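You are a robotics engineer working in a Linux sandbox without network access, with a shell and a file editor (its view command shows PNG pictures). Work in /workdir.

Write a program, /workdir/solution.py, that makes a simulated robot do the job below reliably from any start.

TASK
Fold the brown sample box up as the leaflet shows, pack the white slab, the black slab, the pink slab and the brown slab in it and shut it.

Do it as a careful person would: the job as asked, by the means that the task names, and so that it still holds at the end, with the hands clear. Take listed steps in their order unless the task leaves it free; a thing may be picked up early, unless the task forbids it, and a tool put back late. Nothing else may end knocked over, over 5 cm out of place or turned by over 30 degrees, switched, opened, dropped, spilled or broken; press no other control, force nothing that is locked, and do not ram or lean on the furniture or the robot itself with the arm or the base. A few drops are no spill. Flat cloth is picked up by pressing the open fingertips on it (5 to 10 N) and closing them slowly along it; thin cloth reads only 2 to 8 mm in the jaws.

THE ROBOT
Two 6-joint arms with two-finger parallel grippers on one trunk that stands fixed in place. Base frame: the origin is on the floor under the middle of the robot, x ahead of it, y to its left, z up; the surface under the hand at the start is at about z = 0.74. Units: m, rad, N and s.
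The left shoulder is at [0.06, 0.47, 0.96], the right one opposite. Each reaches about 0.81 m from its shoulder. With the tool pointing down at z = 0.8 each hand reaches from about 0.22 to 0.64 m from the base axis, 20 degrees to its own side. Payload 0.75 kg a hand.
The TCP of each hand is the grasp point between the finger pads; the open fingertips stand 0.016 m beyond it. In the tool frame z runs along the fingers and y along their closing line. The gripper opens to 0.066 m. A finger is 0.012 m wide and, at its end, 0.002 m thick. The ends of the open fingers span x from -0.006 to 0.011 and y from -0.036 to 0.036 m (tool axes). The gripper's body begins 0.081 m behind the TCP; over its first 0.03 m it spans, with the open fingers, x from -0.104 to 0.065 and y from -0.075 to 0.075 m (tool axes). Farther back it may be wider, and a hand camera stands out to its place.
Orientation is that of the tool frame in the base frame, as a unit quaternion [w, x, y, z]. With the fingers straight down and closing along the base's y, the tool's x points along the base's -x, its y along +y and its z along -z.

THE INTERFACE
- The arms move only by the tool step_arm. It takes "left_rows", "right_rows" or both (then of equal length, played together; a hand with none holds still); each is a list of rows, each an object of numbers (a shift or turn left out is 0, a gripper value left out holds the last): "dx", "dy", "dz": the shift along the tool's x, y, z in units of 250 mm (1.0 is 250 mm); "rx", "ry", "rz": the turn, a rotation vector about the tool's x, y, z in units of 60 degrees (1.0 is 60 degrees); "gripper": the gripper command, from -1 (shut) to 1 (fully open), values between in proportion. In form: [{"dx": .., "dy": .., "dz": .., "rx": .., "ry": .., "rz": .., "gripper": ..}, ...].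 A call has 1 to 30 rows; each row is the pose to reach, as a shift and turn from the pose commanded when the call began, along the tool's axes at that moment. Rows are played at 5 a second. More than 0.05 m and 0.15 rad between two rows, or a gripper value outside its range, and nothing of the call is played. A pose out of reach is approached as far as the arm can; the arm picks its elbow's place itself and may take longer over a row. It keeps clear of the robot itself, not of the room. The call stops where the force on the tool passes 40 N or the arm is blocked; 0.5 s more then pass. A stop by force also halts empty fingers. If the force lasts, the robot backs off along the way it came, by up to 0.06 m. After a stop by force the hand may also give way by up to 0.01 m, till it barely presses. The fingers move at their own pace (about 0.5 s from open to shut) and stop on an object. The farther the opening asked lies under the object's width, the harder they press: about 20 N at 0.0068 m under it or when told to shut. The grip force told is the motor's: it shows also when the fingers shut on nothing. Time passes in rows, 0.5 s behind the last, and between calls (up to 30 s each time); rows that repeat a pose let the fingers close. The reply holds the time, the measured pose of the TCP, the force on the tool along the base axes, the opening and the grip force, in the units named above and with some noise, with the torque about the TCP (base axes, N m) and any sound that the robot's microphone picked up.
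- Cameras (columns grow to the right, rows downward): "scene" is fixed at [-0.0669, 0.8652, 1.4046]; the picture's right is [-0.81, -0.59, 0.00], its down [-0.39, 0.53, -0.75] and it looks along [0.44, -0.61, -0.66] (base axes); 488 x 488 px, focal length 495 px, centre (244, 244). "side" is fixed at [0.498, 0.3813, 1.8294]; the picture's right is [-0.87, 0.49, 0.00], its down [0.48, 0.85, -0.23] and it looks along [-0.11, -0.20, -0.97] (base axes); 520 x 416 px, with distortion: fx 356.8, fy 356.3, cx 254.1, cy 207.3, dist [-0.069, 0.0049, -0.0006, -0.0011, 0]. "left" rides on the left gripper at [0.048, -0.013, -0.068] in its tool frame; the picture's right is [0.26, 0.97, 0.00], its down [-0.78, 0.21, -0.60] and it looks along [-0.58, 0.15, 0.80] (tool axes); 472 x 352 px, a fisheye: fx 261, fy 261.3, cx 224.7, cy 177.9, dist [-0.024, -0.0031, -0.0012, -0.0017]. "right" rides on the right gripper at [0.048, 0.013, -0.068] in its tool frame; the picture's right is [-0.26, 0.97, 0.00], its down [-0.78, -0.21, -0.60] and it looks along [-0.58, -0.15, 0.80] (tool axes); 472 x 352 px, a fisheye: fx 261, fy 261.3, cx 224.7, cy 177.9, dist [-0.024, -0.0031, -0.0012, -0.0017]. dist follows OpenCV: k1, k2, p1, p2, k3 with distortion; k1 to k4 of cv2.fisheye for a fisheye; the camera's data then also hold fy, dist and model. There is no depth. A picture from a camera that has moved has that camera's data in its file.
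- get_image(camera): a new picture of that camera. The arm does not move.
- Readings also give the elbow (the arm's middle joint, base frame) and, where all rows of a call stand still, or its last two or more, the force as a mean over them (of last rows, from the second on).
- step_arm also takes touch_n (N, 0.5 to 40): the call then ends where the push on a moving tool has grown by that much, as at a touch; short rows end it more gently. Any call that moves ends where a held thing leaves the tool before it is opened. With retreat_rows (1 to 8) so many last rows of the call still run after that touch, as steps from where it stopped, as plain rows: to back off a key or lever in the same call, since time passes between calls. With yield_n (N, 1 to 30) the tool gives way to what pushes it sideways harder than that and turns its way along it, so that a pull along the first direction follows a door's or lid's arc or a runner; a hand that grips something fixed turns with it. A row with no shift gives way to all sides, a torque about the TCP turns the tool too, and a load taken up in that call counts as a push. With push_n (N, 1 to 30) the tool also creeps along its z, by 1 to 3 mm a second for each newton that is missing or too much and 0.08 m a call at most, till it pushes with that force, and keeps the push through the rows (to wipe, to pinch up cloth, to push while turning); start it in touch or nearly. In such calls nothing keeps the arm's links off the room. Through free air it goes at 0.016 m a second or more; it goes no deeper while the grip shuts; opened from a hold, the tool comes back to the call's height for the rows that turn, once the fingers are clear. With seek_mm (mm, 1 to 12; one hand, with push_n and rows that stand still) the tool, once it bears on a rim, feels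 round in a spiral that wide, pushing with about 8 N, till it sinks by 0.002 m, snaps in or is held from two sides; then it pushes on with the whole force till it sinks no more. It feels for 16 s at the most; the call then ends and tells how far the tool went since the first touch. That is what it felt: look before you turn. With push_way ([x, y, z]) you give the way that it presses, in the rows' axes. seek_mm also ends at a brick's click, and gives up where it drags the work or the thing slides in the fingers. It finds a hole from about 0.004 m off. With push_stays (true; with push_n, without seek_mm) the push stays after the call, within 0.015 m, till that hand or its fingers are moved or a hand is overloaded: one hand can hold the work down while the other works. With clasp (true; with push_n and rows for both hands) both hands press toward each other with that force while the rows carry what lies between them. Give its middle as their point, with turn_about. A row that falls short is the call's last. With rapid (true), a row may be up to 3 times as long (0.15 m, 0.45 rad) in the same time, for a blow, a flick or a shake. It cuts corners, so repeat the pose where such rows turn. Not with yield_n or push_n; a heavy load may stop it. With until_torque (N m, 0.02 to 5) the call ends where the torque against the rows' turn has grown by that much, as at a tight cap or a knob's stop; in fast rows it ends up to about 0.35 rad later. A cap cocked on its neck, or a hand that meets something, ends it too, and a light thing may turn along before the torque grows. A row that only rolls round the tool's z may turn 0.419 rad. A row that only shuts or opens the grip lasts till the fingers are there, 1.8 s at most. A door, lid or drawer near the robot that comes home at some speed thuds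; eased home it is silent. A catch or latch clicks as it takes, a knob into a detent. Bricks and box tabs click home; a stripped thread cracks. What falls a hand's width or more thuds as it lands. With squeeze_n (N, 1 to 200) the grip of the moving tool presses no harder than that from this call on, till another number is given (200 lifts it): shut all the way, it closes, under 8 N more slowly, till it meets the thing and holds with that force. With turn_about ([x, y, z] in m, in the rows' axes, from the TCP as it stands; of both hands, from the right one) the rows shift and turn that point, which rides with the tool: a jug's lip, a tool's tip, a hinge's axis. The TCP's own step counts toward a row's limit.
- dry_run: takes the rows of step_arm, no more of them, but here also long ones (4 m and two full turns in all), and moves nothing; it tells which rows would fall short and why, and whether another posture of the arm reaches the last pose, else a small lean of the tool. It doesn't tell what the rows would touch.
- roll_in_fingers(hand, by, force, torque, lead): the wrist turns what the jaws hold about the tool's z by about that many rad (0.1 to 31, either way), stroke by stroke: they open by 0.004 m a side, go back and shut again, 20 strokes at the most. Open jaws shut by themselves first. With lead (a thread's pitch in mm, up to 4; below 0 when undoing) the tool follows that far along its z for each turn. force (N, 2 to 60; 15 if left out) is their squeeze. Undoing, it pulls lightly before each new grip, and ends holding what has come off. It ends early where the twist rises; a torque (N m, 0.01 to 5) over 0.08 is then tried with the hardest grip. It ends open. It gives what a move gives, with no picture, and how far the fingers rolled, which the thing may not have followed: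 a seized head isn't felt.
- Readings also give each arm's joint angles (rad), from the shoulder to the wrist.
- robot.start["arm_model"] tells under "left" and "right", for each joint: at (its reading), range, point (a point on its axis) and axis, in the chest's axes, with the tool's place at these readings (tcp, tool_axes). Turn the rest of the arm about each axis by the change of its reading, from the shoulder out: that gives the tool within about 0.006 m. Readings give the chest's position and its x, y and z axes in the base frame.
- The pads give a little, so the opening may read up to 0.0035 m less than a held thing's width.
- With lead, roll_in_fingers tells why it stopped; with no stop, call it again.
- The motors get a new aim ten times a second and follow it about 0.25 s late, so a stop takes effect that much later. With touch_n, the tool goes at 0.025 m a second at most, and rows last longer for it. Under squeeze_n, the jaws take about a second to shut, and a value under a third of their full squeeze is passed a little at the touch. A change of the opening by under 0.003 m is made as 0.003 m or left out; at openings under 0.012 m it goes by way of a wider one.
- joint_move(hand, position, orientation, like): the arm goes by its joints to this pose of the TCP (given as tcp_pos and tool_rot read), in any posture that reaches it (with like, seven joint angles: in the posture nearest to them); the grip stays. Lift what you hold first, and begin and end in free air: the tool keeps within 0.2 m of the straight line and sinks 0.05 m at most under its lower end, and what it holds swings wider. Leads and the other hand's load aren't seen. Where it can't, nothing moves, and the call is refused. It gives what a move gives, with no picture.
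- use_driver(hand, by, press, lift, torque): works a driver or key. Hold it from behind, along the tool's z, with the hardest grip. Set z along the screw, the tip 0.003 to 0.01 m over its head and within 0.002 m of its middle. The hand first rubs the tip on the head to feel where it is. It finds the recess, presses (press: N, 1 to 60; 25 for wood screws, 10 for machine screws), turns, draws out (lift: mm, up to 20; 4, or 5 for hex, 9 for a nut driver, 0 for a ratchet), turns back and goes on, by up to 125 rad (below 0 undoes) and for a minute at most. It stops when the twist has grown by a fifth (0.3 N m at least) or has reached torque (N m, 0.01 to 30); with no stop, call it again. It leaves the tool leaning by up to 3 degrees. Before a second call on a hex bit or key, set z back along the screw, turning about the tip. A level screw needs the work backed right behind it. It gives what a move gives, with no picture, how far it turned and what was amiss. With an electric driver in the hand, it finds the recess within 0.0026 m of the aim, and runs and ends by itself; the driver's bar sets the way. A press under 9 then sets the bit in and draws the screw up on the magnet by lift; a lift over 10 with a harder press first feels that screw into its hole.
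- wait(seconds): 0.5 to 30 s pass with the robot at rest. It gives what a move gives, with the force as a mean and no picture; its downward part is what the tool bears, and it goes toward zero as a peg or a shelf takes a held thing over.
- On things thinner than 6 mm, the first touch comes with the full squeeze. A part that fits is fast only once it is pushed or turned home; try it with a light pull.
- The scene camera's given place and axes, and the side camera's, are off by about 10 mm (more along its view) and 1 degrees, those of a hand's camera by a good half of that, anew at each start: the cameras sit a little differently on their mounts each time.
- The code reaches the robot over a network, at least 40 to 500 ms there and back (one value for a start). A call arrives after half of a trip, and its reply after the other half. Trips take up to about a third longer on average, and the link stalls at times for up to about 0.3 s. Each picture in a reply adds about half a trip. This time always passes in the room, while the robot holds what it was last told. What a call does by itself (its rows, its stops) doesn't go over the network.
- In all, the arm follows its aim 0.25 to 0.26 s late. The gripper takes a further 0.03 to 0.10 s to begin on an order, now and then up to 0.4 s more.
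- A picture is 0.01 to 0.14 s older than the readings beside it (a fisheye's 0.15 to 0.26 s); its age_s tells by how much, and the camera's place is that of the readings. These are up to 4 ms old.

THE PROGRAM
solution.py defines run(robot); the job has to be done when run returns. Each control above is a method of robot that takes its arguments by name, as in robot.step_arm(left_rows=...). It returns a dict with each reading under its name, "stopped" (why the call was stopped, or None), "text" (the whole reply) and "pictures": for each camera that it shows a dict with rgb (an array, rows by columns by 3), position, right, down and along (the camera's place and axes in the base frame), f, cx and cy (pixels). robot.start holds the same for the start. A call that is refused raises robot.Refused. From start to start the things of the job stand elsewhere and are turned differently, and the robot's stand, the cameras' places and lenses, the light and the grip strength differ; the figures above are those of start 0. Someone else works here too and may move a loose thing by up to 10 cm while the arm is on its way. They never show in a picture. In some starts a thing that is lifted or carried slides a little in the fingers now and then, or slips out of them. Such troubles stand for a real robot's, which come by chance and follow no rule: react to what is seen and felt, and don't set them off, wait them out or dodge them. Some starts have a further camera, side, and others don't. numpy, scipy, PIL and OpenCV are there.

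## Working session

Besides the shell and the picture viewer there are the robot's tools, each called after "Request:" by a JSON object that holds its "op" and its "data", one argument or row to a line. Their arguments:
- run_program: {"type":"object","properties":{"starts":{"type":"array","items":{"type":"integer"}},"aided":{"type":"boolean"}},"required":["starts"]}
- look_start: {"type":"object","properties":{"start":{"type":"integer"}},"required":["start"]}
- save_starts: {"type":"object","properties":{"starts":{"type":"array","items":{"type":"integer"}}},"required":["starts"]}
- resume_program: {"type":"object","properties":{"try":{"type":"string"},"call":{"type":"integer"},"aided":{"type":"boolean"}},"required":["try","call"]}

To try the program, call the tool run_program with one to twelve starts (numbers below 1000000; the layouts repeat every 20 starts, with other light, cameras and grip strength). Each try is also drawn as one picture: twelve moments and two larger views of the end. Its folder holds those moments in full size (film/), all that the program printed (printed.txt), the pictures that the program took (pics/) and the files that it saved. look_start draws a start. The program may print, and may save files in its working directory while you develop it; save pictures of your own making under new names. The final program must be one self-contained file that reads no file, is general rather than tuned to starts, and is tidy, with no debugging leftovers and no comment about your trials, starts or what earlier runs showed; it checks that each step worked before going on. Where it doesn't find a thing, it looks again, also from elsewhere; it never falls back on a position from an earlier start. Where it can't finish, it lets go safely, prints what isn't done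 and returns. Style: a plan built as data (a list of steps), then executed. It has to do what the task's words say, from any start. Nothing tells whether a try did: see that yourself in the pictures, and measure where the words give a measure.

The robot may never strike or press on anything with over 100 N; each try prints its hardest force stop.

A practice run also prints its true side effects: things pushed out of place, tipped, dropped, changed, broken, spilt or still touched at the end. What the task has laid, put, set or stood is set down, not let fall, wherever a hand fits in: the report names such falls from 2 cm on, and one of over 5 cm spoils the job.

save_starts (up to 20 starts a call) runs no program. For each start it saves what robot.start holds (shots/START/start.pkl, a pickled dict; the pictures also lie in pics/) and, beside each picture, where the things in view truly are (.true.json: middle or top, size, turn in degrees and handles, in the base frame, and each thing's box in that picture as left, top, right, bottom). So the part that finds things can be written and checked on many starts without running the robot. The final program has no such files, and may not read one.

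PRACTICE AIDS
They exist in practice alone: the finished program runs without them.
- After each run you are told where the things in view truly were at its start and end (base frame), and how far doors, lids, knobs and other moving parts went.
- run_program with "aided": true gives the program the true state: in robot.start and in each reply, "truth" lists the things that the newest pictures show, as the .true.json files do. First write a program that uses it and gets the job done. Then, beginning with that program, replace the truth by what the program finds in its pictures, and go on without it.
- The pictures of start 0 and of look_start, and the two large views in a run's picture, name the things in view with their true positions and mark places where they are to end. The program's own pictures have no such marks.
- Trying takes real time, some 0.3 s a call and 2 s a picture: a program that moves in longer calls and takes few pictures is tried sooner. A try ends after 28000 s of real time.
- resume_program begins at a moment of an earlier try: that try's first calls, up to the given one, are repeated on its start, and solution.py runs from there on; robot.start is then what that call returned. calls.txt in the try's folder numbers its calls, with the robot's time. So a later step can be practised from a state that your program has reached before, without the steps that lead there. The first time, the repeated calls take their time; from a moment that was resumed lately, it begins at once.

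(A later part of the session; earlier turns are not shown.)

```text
truly, at the end (base frame, m): brown sample box middle [0.381, 0.252, 0.741], turned 1.0 degrees; white slab middle [0.416, 0.298, 0.753], turned 0.0 degrees; brown sample box inside top [0.381, 0.253, 0.743], turned 1.0 degrees; black slab middle [0.345, 0.302, 0.753], turned 0.0 degrees; pink slab middle [0.417, 0.218, 0.753], turned 1.0 degrees; brown slab middle [0.344, 0.218, 0.753], turned 0.0 degrees; brown sample box right lid wing middle [0.467, 0.257, 0.769], turned to 91.6 degrees (shut 90.0, open 0.0); brown sample box lid middle [0.381, 0.259, 0.789], turned to 94.4 degrees (shut 90.0, open 0.0); brown sample box right side middle [0.473, 0.253, 0.767], turned to 89.6 degrees (shut 90.0, open 0.0); brown sample box wall top middle [0.382, 0.158, 0.793], turned to 89.7 degrees (shut 90.0, open 0.0); brown sample box right front ear middle [0.445, 0.159, 0.767], turned to 89.6 degrees (shut 90.0, open 0.0); brown sample box inner wall middle [0.382, 0.162, 0.767], turned to 89.5 degrees (shut 90.0, open 0.0); brown sample box lid flap middle [0.382, 0.167, 0.765], turned to 85.3 degrees (shut 90.0, open 0.0); brown sample box front wall middle [0.382, 0.155, 0.767], turned to 89.4 degrees (shut 90.0, open 0.0); brown sample box right back ear middle [0.442, 0.346, 0.767], turned to 89.5 degrees (shut 90.0, open 0.0); brown sample box back wall middle [0.379, 0.349, 0.767], turned to 87.6 degrees (shut 90.0, open 0.0)
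truly, parts that move: brown sample box wall top turns from 90 (shut) to 0 (open) degrees: -0 at the start, -0 to 97.2 on the way, 89.7 at the end; brown sample box front wall turns from 90 (shut) to 0 (open) degrees: -0 at the start, -0 to 100.8 on the way, 89.4 at the end; brown sample box inner wall turns from 90 (shut) to 0 (open) degrees: 0 at the start, 0 to 109.1 on the way, 89.5 at the end; brown sample box left front ear turns from 90 (shut) to 0 (open) degrees: -0 at the start, -1.5 to 158.6 on the way, 89.6 at the end; brown sample box left side turns from 90 (shut) to 0 (open) degrees: 0 at the start, 0 to 91.6 on the way, 89.6 at the end; brown sample box right front ear turns from 90 (shut) to 0 (open) degrees: -0 at the start, -1.5 to 159.4 on the way, 89.6 at the end; brown sample box right side turns from 90 (shut) to 0 (open) degrees: 0 at the start, 0 to 117.5 on the way, 89.6 at the end; brown sample box back wall turns from 90 (shut) to 0 (open) degrees: -0 at the start, -2.6 to 87.7 on the way, 87.6 at the end
DONE 847 calls 1930 s

start 36: the program ran to its end; ended at 1485 s after 859 calls; force stops 0; side effects: none; picture: runs/081_start36/film.png
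truly, at the start (base frame, m): brown sample box middle [0.405, 0.224, 0.741], turned 20.0 degrees; white slab middle [0.435, -0.237, 0.759], turned 48.0 degrees; brown sample box inside top [0.405, 0.225, 0.743], turned 20.0 degrees; black slab middle [0.497, -0.172, 0.759], turned 43.0 degrees; pink slab middle [0.359, -0.164, 0.759], turned 45.0 degrees; brown slab middle [0.421, -0.099, 0.759], turned 50.0 degrees; brown sample box left front ear middle [0.336, 0.069, 0.741], turned to -0.0 degrees (shut 90.0, open 0.0); sample job board middle [0.428, -0.168, 0.744], turned 46.0 degrees; brown sample box front wall middle [0.446, 0.109, 0.741], turned to -0.0 degrees (shut 90.0, open 0.0); brown sample box wall top middle [0.456, 0.081, 0.741], turned to -0.0 degrees (shut 90.0, open 0.0); brown sample box left side middle [0.295, 0.184, 0.741], turned to 0.0 degrees (shut 90.0, open 0.0); brown sample box inner wall middle [0.466, 0.055, 0.741], turned to 0.0 degrees (shut 90.0, open 0.0); brown sample box right front ear middle [0.557, 0.148, 0.741], turned to -0.0 degrees (shut 90.0, open 0.0); brown sample box left back ear middle [0.254, 0.299, 0.741], turned to 0.0 degrees (shut 90.0, open 0.0); brown sample box right side middle [0.515, 0.263, 0.741], turned to 0.0 degrees (shut 90.0, open 0.0); brown sample box back wall middle [0.364, 0.339, 0.741], turned to -0.0 degrees (shut 90.0, open 0.0)
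truly, at the end (base frame, m): brown sample box middle [0.383, 0.25, 0.741], turned 1.0 degrees; white slab middle [0.418, 0.297, 0.753], turned 1.0 degrees; black slab middle [0.346, 0.296, 0.753], turned 1.0 degrees; pink slab middle [0.418, 0.217, 0.753], turned 1.0 degrees; brown slab middle [0.348, 0.216, 0.753], turned 1.0 degrees; brown sample box wall top middle [0.384, 0.157, 0.793], turned to 90.2 degrees (shut 90.0, open 0.0); brown sample box right front ear middle [0.446, 0.158, 0.767], turned to 89.6 degrees (shut 90.0, open 0.0); brown sample box lid middle [0.383, 0.257, 0.789], turned to 94.4 degrees (shut 90.0, open 0.0); brown sample box inner wall middle [0.384, 0.161, 0.767], turned to 89.0 degrees (shut 90.0, open 0.0); brown sample box front wall middle [0.384, 0.154, 0.767], turned to 89.4 degrees (shut 90.0, open 0.0); brown sample box lid flap middle [0.384, 0.165, 0.765], turned to 85.3 degrees (shut 90.0, open 0.0); brown sample box right lid wing middle [0.469, 0.256, 0.769], turned to 91.8 degrees (shut 90.0, open 0.0); brown sample box right side middle [0.475, 0.252, 0.767], turned to 89.6 degrees (shut 90.0, open 0.0); brown sample box left front ear middle [0.322, 0.156, 0.767], turned to 89.6 degrees (shut 90.0, open 0.0); brown sample box left lid wing middle [0.296, 0.254, 0.769], turned to 89.2 degrees (shut 90.0, open 0.0); brown sample box right back ear middle [0.445, 0.345, 0.767], turned to 89.5 degrees (shut 90.0, open 0.0)
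truly, parts that move: brown sample box left front ear turns from 90 (shut) to 0 (open) degrees: -0 at the start, -1.2 to 161.5 on the way, 89.6 at the end; brown sample box front wall turns from 90 (shut) to 0 (open) degrees: -0 at the start, -0 to 100.4 on the way, 89.4 at the end; brown sample box wall top turns from 90 (shut) to 0 (open) degrees: -0 at the start, -0 to 97.3 on the way, 90.2 at the end; brown sample box left side turns from 90 (shut) to 0 (open) degrees: 0 at the start, 0 to 91.6 on the way, 89.6 at the end; brown sample box inner wall turns from 90 (shut) to 0 (open) degrees: 0 at the start, 0 to 110.6 on the way, 89 at the end; brown sample box right front ear turns from 90 (shut) to 0 (open) degrees: -0 at the start, -3.4 to 159.3 on the way, 89.6 at the end; brown sample box left back ear turns from 90 (shut) to 0 (open) degrees: 0 at the start, -2.9 to 160.5 on the way, 89.5 at the end; brown sample box right side turns from 90 (shut) to 0 (open) degrees: 0 at the start, 0 to 124 on the way, 89.6 at the end
Trouble at 'pack the black slab': @667 the left hand's jaws stand at 0.0 mm
DONE 859 calls 1802 s

start 37: the program ran to its end; ended at 1516 s after 780 calls; force stops 0; side effects: none; picture: runs/081_start37/film.png
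truly, at the start (base frame, m): brown sample box middle [0.385, 0.203, 0.741], turned 14.0 degrees; white slab middle [0.554, -0.205, 0.759], turned 72.0 degrees; brown sample box inside top [0.384, 0.205, 0.743], turned 14.0 degrees; black slab middle [0.584, -0.12, 0.759], turned 67.0 degrees; pink slab middle [0.455, -0.17, 0.759], turned 69.0 degrees; brown slab middle [0.485, -0.085, 0.759], turned 74.0 degrees; brown sample box left side middle [0.271, 0.174, 0.741], turned to 0.0 degrees (shut 90.0, open 0.0); sample job board middle [0.52, -0.145, 0.744], turned 70.0 degrees; brown sample box inner wall middle [0.429, 0.029, 0.741], turned to 0.0 degrees (shut 90.0, open 0.0); brown sample box left front ear middle [0.302, 0.056, 0.741], turned to -0.0 degrees (shut 90.0, open 0.0); brown sample box wall top middle [0.422, 0.057, 0.741], turned to -0.0 degrees (shut 90.0, open 0.0); brown sample box front wall middle [0.415, 0.085, 0.741], turned to -0.0 degrees (shut 90.0, open 0.0); brown sample box left back ear middle [0.241, 0.292, 0.741], turned to 0.0 degrees (shut 90.0, open 0.0); brown sample box back wall middle [0.355, 0.322, 0.741], turned to -0.0 degrees (shut 90.0, open 0.0); brown sample box right side middle [0.498, 0.232, 0.741], turned to 0.0 degrees (shut 90.0, open 0.0); brown sample box right front ear middle [0.529, 0.114, 0.741], turned to -0.0 degrees (shut 90.0, open 0.0)
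truly, at the end (base frame, m): brown sample box middle [0.38, 0.248, 0.741], turned 1.0 degrees; white slab middle [0.416, 0.29, 0.753], turned -180.0 degrees; brown sample box inside top [0.38, 0.25, 0.743], turned 1.0 degrees; black slab middle [0.344, 0.29, 0.753], turned 179.0 degrees; pink slab middle [0.415, 0.214, 0.753], turned 0.0 degrees; brown slab middle [0.345, 0.21, 0.753], turned -180.0 degrees; brown sample box wall top middle [0.381, 0.154, 0.793], turned to 90.0 degrees (shut 90.0, open 0.0); brown sample box right lid wing middle [0.466, 0.254, 0.769], turned to 92.2 degrees (shut 90.0, open 0.0); brown sample box right side middle [0.472, 0.249, 0.767], turned to 89.6 degrees (shut 90.0, open 0.0); brown sample box right front ear middle [0.444, 0.155, 0.767], turned to 89.6 degrees (shut 90.0, open 0.0); brown sample box lid middle [0.38, 0.255, 0.789], turned to 94.4 degrees (shut 90.0, open 0.0); brown sample box inner wall middle [0.381, 0.158, 0.767], turned to 89.2 degrees (shut 90.0, open 0.0); brown sample box lid flap middle [0.381, 0.163, 0.765], turned to 85.3 degrees (shut 90.0, open 0.0); brown sample box front wall middle [0.381, 0.151, 0.767], turned to 89.4 degrees (shut 90.0, open 0.0); brown sample box right back ear middle [0.442, 0.342, 0.767], turned to 89.6 degrees (shut 90.0, open 0.0); brown sample box left front ear middle [0.319, 0.154, 0.767], turned to 89.6 degrees (shut 90.0, open 0.0)
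truly, parts that move: brown sample box left side turns from 90 (shut) to 0 (open) degrees: 0 at the start, 0 to 91.4 on the way, 89.6 at the end; brown sample box inner wall turns from 90 (shut) to 0 (open) degrees: 0 at the start, 0 to 105.7 on the way, 89.2 at the end; brown sample box left front ear turns from 90 (shut) to 0 (open) degrees: -0 at the start, -1.3 to 160.4 on the way, 89.6 at the end; brown sample box wall top turns from 90 (shut) to 0 (open) degrees: -0 at the start, -0 to 97.1 on the way, 90 at the end; brown sample box front wall turns from 90 (shut) to 0 (open) degrees: -0 at the start, -0 to 94.8 on the way, 89.4 at the end; brown sample box left back ear turns from 90 (shut) to 0 (open) degrees: 0 at the start, -2.5 to 159.2 on the way, 89.6 at the end; brown sample box back wall turns from 90 (shut) to 0 (open) degrees: -0 at the start, -2.7 to 87.7 on the way, 87.7 at the end; brown sample box right side turns from 90 (shut) to 0 (open) degrees: 0 at the start, 0 to 117.2 on the way, 89.6 at the end
DONE 780 calls 1812 s

start 40: the program ran to its end; ended at 1412 s after 888 calls; force stops 0; side effects: none; picture: runs/081_start40/film.png
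truly, at the start (base frame, m): brown sample box middle [0.43, 0.306, 0.741], turned 2.0 degrees; white slab middle [0.488, -0.065, 0.759], turned -152.0 degrees; brown sample box inside top [0.43, 0.307, 0.743], turned 2.0 degrees; black slab middle [0.407, -0.104, 0.759], turned -157.0 degrees; pink slab middle [0.534, -0.159, 0.759], turned -155.0 degrees; brown slab middle [0.453, -0.199, 0.759], turned -150.0 degrees; sample job board middle [0.47, -0.131, 0.744], turned -154.0 degrees; brown sample box left front ear middle [0.317, 0.179, 0.741], turned to -0.0 degrees (shut 90.0, open 0.0); brown sample box inner wall middle [0.435, 0.126, 0.741], turned to 0.0 degrees (shut 90.0, open 0.0); brown sample box wall top middle [0.435, 0.155, 0.741], turned to -0.0 degrees (shut 90.0, open 0.0); brown sample box front wall middle [0.434, 0.183, 0.741], turned to -0.0 degrees (shut 90.0, open 0.0); brown sample box left side middle [0.313, 0.302, 0.741], turned to 0.0 degrees (shut 90.0, open 0.0); brown sample box right front ear middle [0.551, 0.187, 0.741], turned to -0.0 degrees (shut 90.0, open 0.0)
truly, at the end (base frame, m): brown sample box middle [0.379, 0.248, 0.741], turned 0.0 degrees; white slab middle [0.414, 0.292, 0.753], turned 179.0 degrees; brown sample box inside top [0.379, 0.25, 0.743], turned 0.0 degrees; black slab middle [0.343, 0.294, 0.753], turned 179.0 degrees; pink slab middle [0.415, 0.211, 0.753], turned 179.0 degrees; brown slab middle [0.342, 0.213, 0.753], turned 179.0 degrees; brown sample box wall top middle [0.378, 0.155, 0.793], turned to 88.1 degrees (shut 90.0, open 0.0); brown sample box right lid wing middle [0.465, 0.252, 0.769], turned to 90.8 degrees (shut 90.0, open 0.0); brown sample box right side middle [0.47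, 0.248, 0.767], turned to 89.6 degrees (shut 90.0, open 0.0); brown sample box right front ear middle [0.44, 0.155, 0.767], turned to 89.6 degrees (shut 90.0, open 0.0); brown sample box lid middle [0.379, 0.255, 0.789], turned to 94.4 degrees (shut 90.0, open 0.0); brown sample box inner wall middle [0.378, 0.159, 0.768], turned to 91.1 degrees (shut 90.0, open 0.0); brown sample box lid flap middle [0.378, 0.163, 0.765], turned to 85.3 degrees (shut 90.0, open 0.0); brown sample box front wall middle [0.378, 0.151, 0.767], turned to 89.4 degrees (shut 90.0, open 0.0); brown sample box right back ear middle [0.442, 0.341, 0.767], turned to 89.6 degrees (shut 90.0, open 0.0); brown sample box left front ear middle [0.316, 0.155, 0.767], turned to 89.6 degrees (shut 90.0, open 0.0)
truly, parts that move: brown sample box left front ear turns from 90 (shut) to 0 (open) degrees: -0 at the start, -2.4 to 159.4 on the way, 89.6 at the end; brown sample box inner wall turns from 90 (shut) to 0 (open) degrees: 0 at the start, 0 to 108.2 on the way, 91.1 at the end; brown sample box wall top turns from 90 (shut) to 0 (open) degrees: -0 at the start, -0 to 89.2 on the way, 88.1 at the end; brown sample box front wall turns from 90 (shut) to 0 (open) degrees: -0 at the start, -0 to 100.3 on the way, 89.4 at the end; brown sample box left side turns from 90 (shut) to 0 (open) degrees: 0 at the start, 0 to 91.6 on the way, 89.6 at the end; brown sample box right front ear turns from 90 (shut) to 0 (open) degrees: -0 at the start, -1.3 to 160.7 on the way, 89.6 at the end; brown sample box right side turns from 90 (shut) to 0 (open) degrees: 0 at the start, 0 to 122.5 on the way, 89.6 at the end; brown sample box back wall turns from 90 (shut) to 0 (open) degrees: -0 at the start,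 -2.6 to 87.6 on the way, 87.6 at the end
Trouble at 'fold the far wing in': @570 ow 6 (left hand): the held thing left the tool; the commanded pose is now the measured one
Trouble at 'fold the far wing in': @594 the left hand's jaws stand at 0.0 mm
DONE 888 calls 1785 s

start 43: the program ran to its end; ended at 1347 s after 796 calls; force stops 0; side effects: none; picture: runs/081_start43/film.png
truly, at the start (base frame, m): brown sample box middle [0.413, 0.29, 0.741], turned 6.0 degrees; white slab middle [0.481, -0.088, 0.759], turned -40.0 degrees; brown sample box inside top [0.413, 0.292, 0.743], turned 6.0 degrees; black slab middle [0.548, -0.148, 0.759], turned -45.0 degrees; pink slab middle [0.551, -0.009, 0.759], turned -43.0 degrees; brown slab middle [0.618, -0.069, 0.759], turned -38.0 degrees; sage tin lid middle [0.43, -0.83, 0.933], turned 180.0 degrees; sage paint tin middle [0.43, -0.83, 0.865], turned 180.0 degrees; mixing pot middle [0.63, -0.83, 0.85], turned -90.0 degrees; brown sample box left side middle [0.296, 0.279, 0.741], turned to 0.0 degrees (shut 90.0, open 0.0); brown sample box left front ear middle [0.308, 0.157, 0.741], turned to -0.0 degrees (shut 90.0, open 0.0); brown sample box front wall middle [0.425, 0.169, 0.741], turned to -0.0 degrees (shut 90.0, open 0.0); brown sample box wall top middle [0.428, 0.14, 0.741], turned to -0.0 degrees (shut 90.0, open 0.0); brown sample box left back ear middle [0.285, 0.4, 0.741], turned to 0.0 degrees (shut 90.0, open 0.0); brown sample box inner wall middle [0.43, 0.112, 0.741], turned to 0.0 degrees (shut 90.0, open 0.0); brown sample box back wall middle [0.401, 0.412, 0.741], turned to -0.0 degrees (shut 90.0, open 0.0)
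truly, at the end (base frame, m): brown sample box middle [0.375, 0.249, 0.741], turned 0.0 degrees; white slab middle [0.411, 0.294, 0.753], turned 0.0 degrees; brown sample box inside top [0.375, 0.25, 0.743], turned 0.0 degrees; black slab middle [0.339, 0.296, 0.753], turned 0.0 degrees; pink slab middle [0.41, 0.215, 0.753], turned 0.0 degrees; brown slab middle [0.337, 0.215, 0.753], turned 0.0 degrees; brown sample box wall top middle [0.375, 0.155, 0.793], turned to 89.7 degrees (shut 90.0, open 0.0); brown sample box right lid wing middle [0.461, 0.254, 0.769], turned to 90.7 degrees (shut 90.0, open 0.0); brown sample box right side middle [0.466, 0.249, 0.767], turned to 89.6 degrees (shut 90.0, open 0.0); brown sample box right front ear middle [0.437, 0.156, 0.767], turned to 89.6 degrees (shut 90.0, open 0.0); brown sample box lid middle [0.374, 0.256, 0.789], turned to 94.4 degrees (shut 90.0, open 0.0); brown sample box inner wall middle [0.375, 0.159, 0.767], turned to 89.6 degrees (shut 90.0, open 0.0); brown sample box lid flap middle [0.375, 0.164, 0.765], turned to 85.4 degrees (shut 90.0, open 0.0); brown sample box front wall middle [0.375, 0.152, 0.767], turned to 89.4 degrees (shut 90.0, open 0.0); brown sample box right back ear middle [0.437, 0.342, 0.767], turned to 89.6 degrees (shut 90.0, open 0.0); brown sample box left front ear middle [0.313, 0.155, 0.767], turned to 89.6 degrees (shut 90.0, open 0.0)
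truly, parts that move: brown sample box left side turns from 90 (shut) to 0 (open) degrees: 0 at the start, 0 to 91.6 on the way, 89.6 at the end; brown sample box left front ear turns from 90 (shut) to 0 (open) degrees: -0 at the start, -1.3 to 158.3 on the way, 89.6 at the end; brown sample box front wall turns from 90 (shut) to 0 (open) degrees: -0 at the start, -0 to 98.8 on the way, 89.4 at the end; brown sample box wall top turns from 90 (shut) to 0 (open) degrees: -0 at the start, -0 to 97.2 on the way, 89.7 at the end; brown sample box left back ear turns from 90 (shut) to 0 (open) degrees: 0 at the start, -1.3 to 160.4 on the way, 89.6 at the end; brown sample box inner wall turns from 90 (shut) to 0 (open) degrees: 0 at the start, 0 to 107.7 on the way, 89.6 at the end; brown sample box back wall turns from 90 (shut) to 0 (open) degrees: -0 at the start, -2.6 to 87.7 on the way, 87.7 at the end; brown sample box right side turns from 90 (shut) to 0 (open) degrees: 0 at the start, 0 to 124.4 on the way, 89.6 at the end
DONE 796 calls 1652 s

start 50: the program ran to its end; ended at 1427 s after 860 calls; force stops 0; side effects: none; picture: runs/081_start50/film.png
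truly, at the start (base frame, m): brown sample box middle [0.408, 0.19, 0.741], turned -11.0 degrees; white slab middle [0.507, -0.178, 0.759], turned 114.0 degrees; brown sample box inside top [0.408, 0.192, 0.743], turned -11.0 degrees; black slab middle [0.473, -0.094, 0.759], turned 109.0 degrees; pink slab middle [0.409, -0.217, 0.759], turned 111.0 degrees; brown slab middle [0.376, -0.134, 0.759], turned 116.0 degrees; sample job board middle [0.442, -0.156, 0.744], turned 112.0 degrees; brown sample box left front ear middle [0.269, 0.093, 0.741], turned to -0.0 degrees (shut 90.0, open 0.0); brown sample box front wall middle [0.384, 0.07, 0.741], turned to -0.0 degrees (shut 90.0, open 0.0); brown sample box left side middle [0.293, 0.213, 0.741], turned to 0.0 degrees (shut 90.0, open 0.0); brown sample box wall top middle [0.378, 0.042, 0.741], turned to -0.0 degrees (shut 90.0, open 0.0); brown sample box inner wall middle [0.373, 0.014, 0.741], turned to -0.0 degrees (shut 90.0, open 0.0); brown sample box right front ear middle [0.499, 0.047, 0.741], turned to -0.0 degrees (shut 90.0, open 0.0); brown sample box right side middle [0.523, 0.167, 0.741], turned to 0.0 degrees (shut 90.0, open 0.0); brown sample box left back ear middle [0.317, 0.333, 0.741], turned to 0.0 degrees (shut 90.0, open 0.0); brown sample box back wall middle [0.432, 0.31, 0.741], turned to -0.0 degrees (shut 90.0, open 0.0)
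truly, at the end (base frame, m): brown sample box middle [0.396, 0.253, 0.741], turned 2.0 degrees; white slab middle [0.429, 0.299, 0.753], turned -178.0 degrees; brown sample box inside top [0.396, 0.255, 0.743], turned 2.0 degrees; black slab middle [0.358, 0.295, 0.753], turned -179.0 degrees; pink slab middle [0.432, 0.219, 0.753], turned -178.0 degrees; brown slab middle [0.362, 0.214, 0.753], turned -178.0 degrees; brown sample box wall top middle [0.399, 0.16, 0.792], turned to 90.6 degrees (shut 90.0, open 0.0); brown sample box right lid wing middle [0.482, 0.26, 0.769], turned to 91.9 degrees (shut 90.0, open 0.0); brown sample box right side middle [0.487, 0.256, 0.767], turned to 89.6 degrees (shut 90.0, open 0.0); brown sample box lid middle [0.396, 0.26, 0.789], turned to 94.4 degrees (shut 90.0, open 0.0); brown sample box inner wall middle [0.398, 0.163, 0.767], turned to 88.6 degrees (shut 90.0, open 0.0); brown sample box front wall middle [0.399, 0.156, 0.767], turned to 89.4 degrees (shut 90.0, open 0.0); brown sample box lid flap middle [0.398, 0.168, 0.765], turned to 85.3 degrees (shut 90.0, open 0.0); brown sample box right back ear middle [0.456, 0.348, 0.767], turned to 89.5 degrees (shut 90.0, open 0.0); brown sample box left front ear middle [0.336, 0.158, 0.767], turned to 89.6 degrees (shut 90.0, open 0.0); brown sample box back wall middle [0.393, 0.351, 0.767], turned to 87.6 degrees (shut 90.0, open 0.0)
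truly, parts that move: brown sample box left front ear turns from 90 (shut) to 0 (open) degrees: -0 at the start, -1.5 to 160.5 on the way, 89.6 at the end; brown sample box front wall turns from 90 (shut) to 0 (open) degrees: -0 at the start, -0 to 100.4 on the way, 89.4 at the end; brown sample box left side turns from 90 (shut) to 0 (open) degrees: 0 at the start, 0 to 91.6 on the way, 89.6 at the end; brown sample box wall top turns from 90 (shut) to 0 (open) degrees: -0 at the start, -0 to 97.5 on the way, 90.6 at the end; brown sample box inner wall turns from 90 (shut) to 0 (open) degrees: -0 at the start, -0 to 107 on the way, 88.6 at the end; brown sample box right front ear turns from 90 (shut) to 0 (open) degrees: -0 at the start, -1.4 to 160.6 on the way, 89.6 at the end; brown sample box right side turns from 90 (shut) to 0 (open) degrees: 0 at the start, 0 to 124.5 on the way, 89.6 at the end; brown sample box left back ear turns from 90 (shut) to 0 (open) degrees: 0 at the start, -1.2 to 159.8 on the way, 89.5 at the end
Trouble at 'fetch the brown slab': @765 w 1 (right hand): the held thing left the tool; the commanded pose is now the measured one
DONE 860 calls 1773 s

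start 54: the program ran to its end; ended at 1575 s after 978 calls; force stops 1, the hardest at 40 N; side effects: none; picture: runs/081_start54/film.png
truly, at the start (base frame, m): brown sample box middle [0.361, 0.11, 0.741], turned -11.0 degrees; white slab middle [0.476, -0.19, 0.759], turned -114.0 degrees; brown sample box inside top [0.362, 0.111, 0.743], turned -11.0 degrees; black slab middle [0.436, -0.271, 0.759], turned -119.0 degrees; pink slab middle [0.57, -0.236, 0.759], turned -117.0 degrees; brown slab middle [0.531, -0.317, 0.759], turned -112.0 degrees; brown sample box left front ear middle [0.224, 0.011, 0.741], turned to -0.0 degrees (shut 90.0, open 0.0); brown sample box front wall middle [0.339, -0.01, 0.741], turned to -0.0 degrees (shut 90.0, open 0.0); brown sample box wall top middle [0.333, -0.039, 0.741], turned to -0.0 degrees (shut 90.0, open 0.0); brown sample box left side middle [0.246, 0.132, 0.741], turned to 0.0 degrees (shut 90.0, open 0.0); brown sample box inner wall middle [0.328, -0.067, 0.741], turned to 0.0 degrees (shut 90.0, open 0.0); brown sample box right front ear middle [0.453, -0.033, 0.741], turned to -0.0 degrees (shut 90.0, open 0.0); sample job board middle [0.503, -0.254, 0.744], turned -116.0 degrees; brown sample box right side middle [0.477, 0.088, 0.741], turned to 0.0 degrees (shut 90.0, open 0.0); brown sample box left back ear middle [0.269, 0.251, 0.741], turned to 0.0 degrees (shut 90.0, open 0.0); brown sample box back wall middle [0.384, 0.23, 0.741], turned to -0.0 degrees (shut 90.0, open 0.0)
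truly, at the end (base frame, m): brown sample box middle [0.374, 0.243, 0.741], turned 3.0 degrees; white slab middle [0.408, 0.289, 0.753], turned -177.0 degrees; brown sample box inside top [0.374, 0.245, 0.743], turned 3.0 degrees; black slab middle [0.335, 0.289, 0.753], turned -178.0 degrees; pink slab middle [0.411, 0.21, 0.753], turned -178.0 degrees; brown slab middle [0.34, 0.208, 0.753], turned -178.0 degrees; brown sample box wall top middle [0.378, 0.149, 0.793], turned to 89.8 degrees (shut 90.0, open 0.0); brown sample box right front ear middle [0.44, 0.152, 0.767], turned to 89.6 degrees (shut 90.0, open 0.0); brown sample box right lid wing middle [0.459, 0.251, 0.769], turned to 92.5 degrees (shut 90.0, open 0.0); brown sample box right side middle [0.465, 0.247, 0.767], turned to 89.6 degrees (shut 90.0, open 0.0); brown sample box lid middle [0.373, 0.25, 0.789], turned to 94.4 degrees (shut 90.0, open 0.0); brown sample box inner wall middle [0.378, 0.153, 0.767], turned to 89.4 degrees (shut 90.0, open 0.0); brown sample box lid flap middle [0.377, 0.158, 0.765], turned to 85.4 degrees (shut 90.0, open 0.0); brown sample box front wall middle [0.378, 0.146, 0.767], turned to 89.4 degrees (shut 90.0, open 0.0); brown sample box right back ear middle [0.433, 0.339, 0.767], turned to 89.6 degrees (shut 90.0, open 0.0); brown sample box left front ear middle [0.315, 0.147, 0.767], turned to 89.6 degrees (shut 90.0, open 0.0)
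truly, parts that move: brown sample box left front ear turns from 90 (shut) to 0 (open) degrees: -0 at the start, -1.3 to 159.2 on the way, 89.6 at the end; brown sample box front wall turns from 90 (shut) to 0 (open) degrees: -0 at the start, -0 to 92.8 on the way, 89.4 at the end; brown sample box wall top turns from 90 (shut) to 0 (open) degrees: -0 at the start, -0 to 97.4 on the way, 89.8 at the end; brown sample box left side turns from 90 (shut) to 0 (open) degrees: 0 at the start, 0 to 91.4 on the way, 89.6 at the end; brown sample box inner wall turns from 90 (shut) to 0 (open) degrees: 0 at the start, 0 to 108.6 on the way, 89.4 at the end; brown sample box right front ear turns from 90 (shut) to 0 (open) degrees: -0 at the start, -1.8 to 161.2 on the way, 89.6 at the end; brown sample box right side turns from 90 (shut) to 0 (open) degrees: 0 at the start, 0 to 124.6 on the way, 89.6 at the end; brown sample box left back ear turns from 90 (shut) to 0 (open) degrees: 0 at the start, -1.9 to 159.6 on the way, 89.6 at the end
Trouble at 'fold the near side up': @177 ow 7 (left hand): the held thing left the tool; the commanded pose is now the measured one
Trouble at 'fetch the pink slab': @754 w 3 (right hand): the held thing left the tool; the commanded pose is now the measured one
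Trouble at 'fetch the pink slab': @788 the right hand's jaws stand at 39.8 mm
Trouble at 'pack the pink slab': @844 the left hand's jaws stand at 0.0 mm
DONE 978 calls 1925 s
```

```bash
cd /workdir; cp -r src src_081; for s in 22 40; do echo "--- $s"; awk '/== fold the far wing in/{p=1} /== find the slabs/{p=0} p' runs/081_start$s/log.txt | cut -c1-130; done; echo --- 54;  awk '/== fetch the pink/{p=1} /== fetch the brown/{p=0} p' runs/081_start54/log.txt | cut -c1-170; grep -B6 -A6 "force" runs/081_start54/log.txt | cut -c1-150;  echo --- 22; awk '/== fetch the brown/{p=1} /== shut/{p=0} p' runs/081_start22/log.txt | cut -c1-170
```

```text
--- 22
== fold the far wing in (mark 515, 1349 s)
  standoff#50 True [ 0.   0.9 -0.2] q0.99 | box 394,231 y2 
  . e[1 0 0] F[ 1  0 -6] g34.8 | box 394,231 y2 
  . e[2 1 2] F[13 -3  0] g5.0/7 | box 380,231 y2 W+=48 
  . e[4 2 2] F[12  0  0] g5.3/8 | box 376,237 y2 t21 B=20 L=0 W+=55 
  STOP@525 stopped in row 10 (left hand): the held thing left the tool; the commanded pose is now the measured one
  . e[0 0 0] F[-3  1 -3] g0.0/25 | box 367,231 y5 t20 W+=38 
  . e[ 3 -1  6] F[ -2  -2 -10] g0.0/26 | box 367,230 y4 t18 
  . e[8 0 7] F[  6   1 -10] g20.0 | box 368,226 y5 t3 
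  find#51 [ 5.8 -3.8  1.1] | box 368,226 y5 
  survey#52 q0.92 W+36 d[-1  1  0]  | box 368,226 y5 
  FAILED stopped in row 10 (left hand): the held thing left the tool; the commanded pose is now the measured one
== fold the far wing in (mark 541, 1403 s)
  standoff#53 True [-2.8 -0.1 -0.5] q0.86 | box 368,226 y5 
  . e[0 0 0] F[ 0  0 -6] g39.0 | box 368,226 y5 
  STOP@549 stopped in row 6 (left hand): the held thing left the tool; the commanded pose is now the measured one
  . e[0 0 2] F[11 -1 -4] g2.0/25 | box 363,223 y4 t3 B=17 W+=74 
  . e[ 0 -1  3] F[11 -1 -4] g2.0/26 | box 364,229 y5 t17 W+=88 
  . e[ 1 -1  1] F[4 0 9] g2.0/25 | box 369,229 y5 t17 W+=145 
  . e[-1 -1  1] F[-4 -2  2] g12.3 | box 369,228 y6 t17 W+=158 
  . e[-2  0  1] F[ 0 -1 -2] g18.7 | box 368,229 y6 t17 W+=161 
  . e[-1  0 -2] F[-5 -1 10] g28.5 | box 368,228 y6 t17 W+=172 
  . e[0 0 3] F[ 0  2 26] g27.2 | box 368,228 y6 t17 
  . e[-3  0 -2] F[-10  -1   3] g28.0 | box 370,224 y8 t11 W+=100 
  . e[-1  1 -1] F[-10  -1   3] g1.8/33 | box 362,228 y5 t11 W+=91 
  . e[-1  1  0] F[-10   4   1] g1.8/33 | box 365,224 y5 t2 B=24 
  . e[-2  1 -1] F[-10   1   2] g1.8/33 | box 372,248 y-1 t1 
  . e[-1  1 -1] F[ 0  1 -8] g29.7 | box 372,249 y0 
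  survey#54 q0.91 W+91 d[-1  2 -1]  | box 372,249 y0 
--- 40
== fold the far wing in (mark 545, 1262 s)
  standoff#52 True [-0.1  0.6 -0.3] q0.96 | box 391,226 y0 
  . e[1 1 0] F[ 4 -1  4] g35.9 | box 391,226 y0 
  STOP@550 stopped in row 6 (left hand): the held thing left the tool; the commanded pose is now the measured one
  STOP@551 stopped (left hand): the held thing left the tool; the commanded pose is now the measured one
  STOP@552 stopped (left hand): the held thing left the tool; the commanded pose is now the measured one
  . e[0 0 0] F[-3  1  0] g5.9/3 | box 382,225 y-1 t2 B=19 W+=58 
  STOP@553 stopped in row 1 (left hand): the held thing left the tool; the commanded pose is now the measured one
  . e[2 0 9] F[-6  1 -1] g2.7/20 | box 387,228 y-4 t7 W+=70 
  . e[1 2 1] F[-5  2 -5] g20.3 | box 382,231 y1 B=22 W+=41 
  find#53 [ 3.2 -1.5  1.3] | box 382,231 y1 
  survey#54 q0.91 W+42 d[0 3 0]  | box 382,231 y1 
  FAILED stopped in row 6 (left hand): the held thing left the tool; the commanded pose is now the measured one
== fold the far wing in (mark 570, 1299 s)
  standoff#55 True [-1.2  0.1 -0.5] q0.97 | box 382,231 y1 
  . e[1 1 1] F[ 6 -2 -6] g35.9 | box 382,231 y1 
  . e[1 2 2] F[13 -3 -5] g0.0/25 | box 376,228 y4 
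  . e[0 1 0] F[-3  0 -8] g0.0/25 | box 376,228 y4 
  . e[1 1 0] F[-3  0 -8] g19.9 | box 376,228 y4 
  find#56 [4.1 4.2 2.1] | box 376,228 y4 
  survey#57 q0.91 W+41 d[0 2 0]  | box 376,228 y4 
  FAILED the left hand's jaws stand at 0.0 mm
== fold the far wing in (mark 594, 1330 s)
  standoff#58 True [-1.2 -0.  -0.5] q0.95 | box 376,228 y4 
  . e[ 1 -1  2] F[-8  2 -3] g36.7 | box 376,228 y4 
  . e[0 0 2] F[15 -3 -3] g2.0/33 | box 371,227 y3 t2 W+=74 
  . e[ 5 -2  5] F[ 9 -3  9] g2.7/33 | box 371,234 y2 t20 L=0 W+=82 
  . e[ 2 -1  3] F[6 2 9] g2.0/33 | box 380,234 y3 t20 W+=146 
  . e[ 0 -1  0] F[-5  1  2] g11.3 | box 380,234 y3 t20 W+=162 
  . e[-1  0  0] F[-2 -1 -3] g17.9 | box 379,234 y3 t20 W+=165 
  . e[-2 -1 -1] F[-8  1  9] g28.5 | box 378,233 y4 t20 W+=172 
  . e[ 0 -1  3] F[-3  0 27] g27.3 | box 378,233 y4 t20 
  . e[-1 -1  0] F[-12   0   2] g28.5 | box 379,232 y5 t20 W+=104 
  . e[-1  0  0] F[-13  -1   1] g2.0/33 | box 373,234 y3 t18 B=19 W+=92 
  . e[ 1 -2  1] F[-12   3   1] g2.0/32 | box 375,226 y3 t1 L=4 
  . e[-1 -1  0] F[-12   2   2] g2.0/32 | box 378,247 y0 t1 B=22 
  . e[1 1 2] F[-2  0 -8] g29.6 | box 379,247 y0 
  survey#59 q0.92 W+93 d[0 2 0]  | box 379,247 y0 
--- 54
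== fetch the pink slab (mark 717, 1515 s)
  survey#72 q0.89  d[0 2 0] FL-6 | box 374,250 y2 
  see#73 right pink est [ 569.4 -234.1  763.9   63.8   -0.     0. ] true [ 570. -236.  759.] y-117 t0 q1.00 | box 374,250 y2 
  STOP@739 stopped in row 3 (right hand): the held thing left the tool; the commanded pose is now the measured one
  STOP@740 stopped in row 1 (right hand): the held thing left the tool; the commanded pose is now the measured one
  seek#74 pink est [ 567.9 -235.7  762.3   63.7   -0.    -0. ] true [ 569. -238.  759.] y-117 t0 | box 374,250 y2 
  FAILED stopped in row 3 (right hand): the held thing left the tool; the commanded pose is now the measured one
== fetch the pink slab (mark 754, 1559 s)
  survey#75 q0.89  d[0 1 0] FL-7 | box 374,250 y2 
  see#76 right pink est [ 568.1 -237.   763.9   63.6    0.    -0. ] true [ 569. -238.  759.] y-117 t0 q1.00 | box 374,250 y2 
  STOP@774 stopped in row 1 (right hand): the held thing left the tool; the commanded pose is now the measured one
  seek#77 pink est [ 566.4 -236.3  762.7   64.    -0.    -0. ] true [ 567. -238.  759.] y-116 t0 | box 374,250 y2 
  FAILED the right hand's jaws stand at 39.8 mm
== fetch the pink slab (mark 788, 1599 s)
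  survey#78 q0.90  d[1 1 0] FL-9 | box 374,250 y2 
  see#79 right pink est [ 567.2 -236.6  764.4   64.2   -0.    -0. ] true [ 567. -238.  759.] y-116 t0 q1.00 | box 374,250 y2 
  see#80 right pink est [312.7  80.  757.1  -0.2   0.   -0. ] true [315.  77. 750.] y179 t0 q1.00 | box 374,250 y2 
== pack the pink slab (mark 812, 1638 s)
  survey#81 q0.89  d[1 2 0] FL-11 | box 374,250 y2 
  see#82 left pink est [316.9  68.8 749.   -1.9   0.   -0. ] true [315.  77. 750.] y179 t0 q1.00 | box 374,250 y2 
  STOP@829 stopped in row 4 (left hand): the force on the tool passed its limit at 40 N (the readings are from after the 
  . e[ 2 -3  5] F[-1  0 -8] g0.0/23 | box 374,250 y2 
  . e[ 1 -2  4] F[ 0  0 -7] g0.0/23 | box 374,250 y2 
  . e[ 1 -2  5] F[ 1 -2 -8] g0.0/23 | box 374,250 y2 
  . e[ 1 -1  5] F[ 0  0 -8] g20.0 | box 374,250 y2 
  seek#83 pink est [315.6  70.5 749.4  -2.5   0.   -0. ] true [314.  79. 750.] y179 t0 | box 374,250 y2 
  FAILED the left hand's jaws stand at 0.0 mm
== pack the pink slab (mark 844, 1678 s)
  survey#84 q0.89  d[0 1 0] FL-12 | box 374,250 y2 
  see#85 left pink est [315.3  70.2 749.2  -2.4   0.   -0. ] true [314.  79. 750.] y179 t0 q1.00 | box 374,250 y2 
  see#86 left pink est [415.6 208.1 752.2   1.4   0.   -0. ] true [411. 216. 753.] y-178 t0 q1.00 | box 374,250 y2 
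  survey#78 q0.90  d[1 1 0] FL-9 | box 374,250 y2 
  see#79 right pink est [ 567.2 -236.6  764.4   64.2   -0.    -0. ] true [ 567. -238.  759.] y-116 t0 q1.00 | box 374,250 y2 
  see#80 right pink est [312.7  80.  757.1  -0.2   0.   -0. ] true [315.  77. 750.] y179 t0 q1.00 | box 374,250 y2 
== pack the pink slab (mark 812, 1638 s)
  survey#81 q0.89  d[1 2 0] FL-11 | box 374,250 y2 
  see#82 left pink est [316.9  68.8 749.   -1.9   0.   -0. ] true [315.  77. 750.] y179 t0 q1.00 | box 374,250 y2 
  STOP@829 stopped in row 4 (left hand): the force on the tool passed its limit at 40 N (the readings are from after the 
  . e[ 2 -3  5] F[-1  0 -8] g0.0/23 | box 374,250 y2 
  . e[ 1 -2  4] F[ 0  0 -7] g0.0/23 | box 374,250 y2 
  . e[ 1 -2  5] F[ 1 -2 -8] g0.0/23 | box 374,250 y2 
  . e[ 1 -1  5] F[ 0  0 -8] g20.0 | box 374,250 y2 
  seek#83 pink est [315.6  70.5 749.4  -2.5   0.   -0. ] true [314.  79. 750.] y179 t0 | box 374,250 y2 
  FAILED the left hand's jaws stand at 0.0 mm
--- 22
== fetch the brown slab (mark 752, 1745 s)
  survey#74 q0.91  d[ 0  1 -1] L+4 | box 372,249 y0 
  see#75 right brown est [ 507.4 -180.2  761.9   48.7    0.    -0. ] true [ 506. -180.  759.] y-131 t0 q1.00 | box 372,249 y0 
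  STOP@775 stopped in row 6 (right hand): the held thing left the tool; the commanded pose is now the measured one
  seek#76 brown est [ 479.1 -136.6  758.2   42.3    0.     0. ] true [ 474. -138.  759.] y-138 t0 | box 372,249 y0 
  FAILED stopped in row 6 (right hand): the held thing left the tool; the commanded pose is now the measured one
== fetch the brown slab (mark 788, 1797 s)
  survey#77 q0.91  d[ 0  0 -1]  | box 372,249 y0 
  see#78 right brown est [ 479.1 -136.6  758.2   42.3    0.     0. ] true [ 541. -128.  759.] y-135 t0 q0.00 | box 372,249 y0 
  seek#79 brown est [ 546.5 -125.9  758.9   45.5    0.     0. ] true [ 541. -128.  759.] y-135 t0 | box 372,249 y0 
  FAILED the brown slab is not where it should be
== fetch the brown slab (mark 815, 1833 s)
  survey#80 q0.92  d[ 0  1 -1]  | box 372,249 y0 
  see#81 right brown est [ 542.6 -127.5  761.5   45.     0.     0. ] true [ 541. -128.  759.] y-135 t0 q1.00 | box 372,249 y0 
  see#82 right brown est [313.   82.2 754.3  -0.1  -0.   -0. ] true [312.  80. 750.] y180 t0 q1.00 | box 372,249 y0 
== pack the brown slab (mark 840, 1871 s)
  survey#83 q0.92  d[ 0  0 -1]  | box 372,249 y0 
  see#84 left brown est [312.5  77.5 747.2  -0.2   0.   -0. ] true [312.  80. 750.] y180 t0 q1.00 | box 372,249 y0 
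  see#85 left brown est [336.1 214.1 752.   -1.3   0.   -0. ] true [336. 214. 753.] y179 t0 q0.96 | box 372,249 y0 
```

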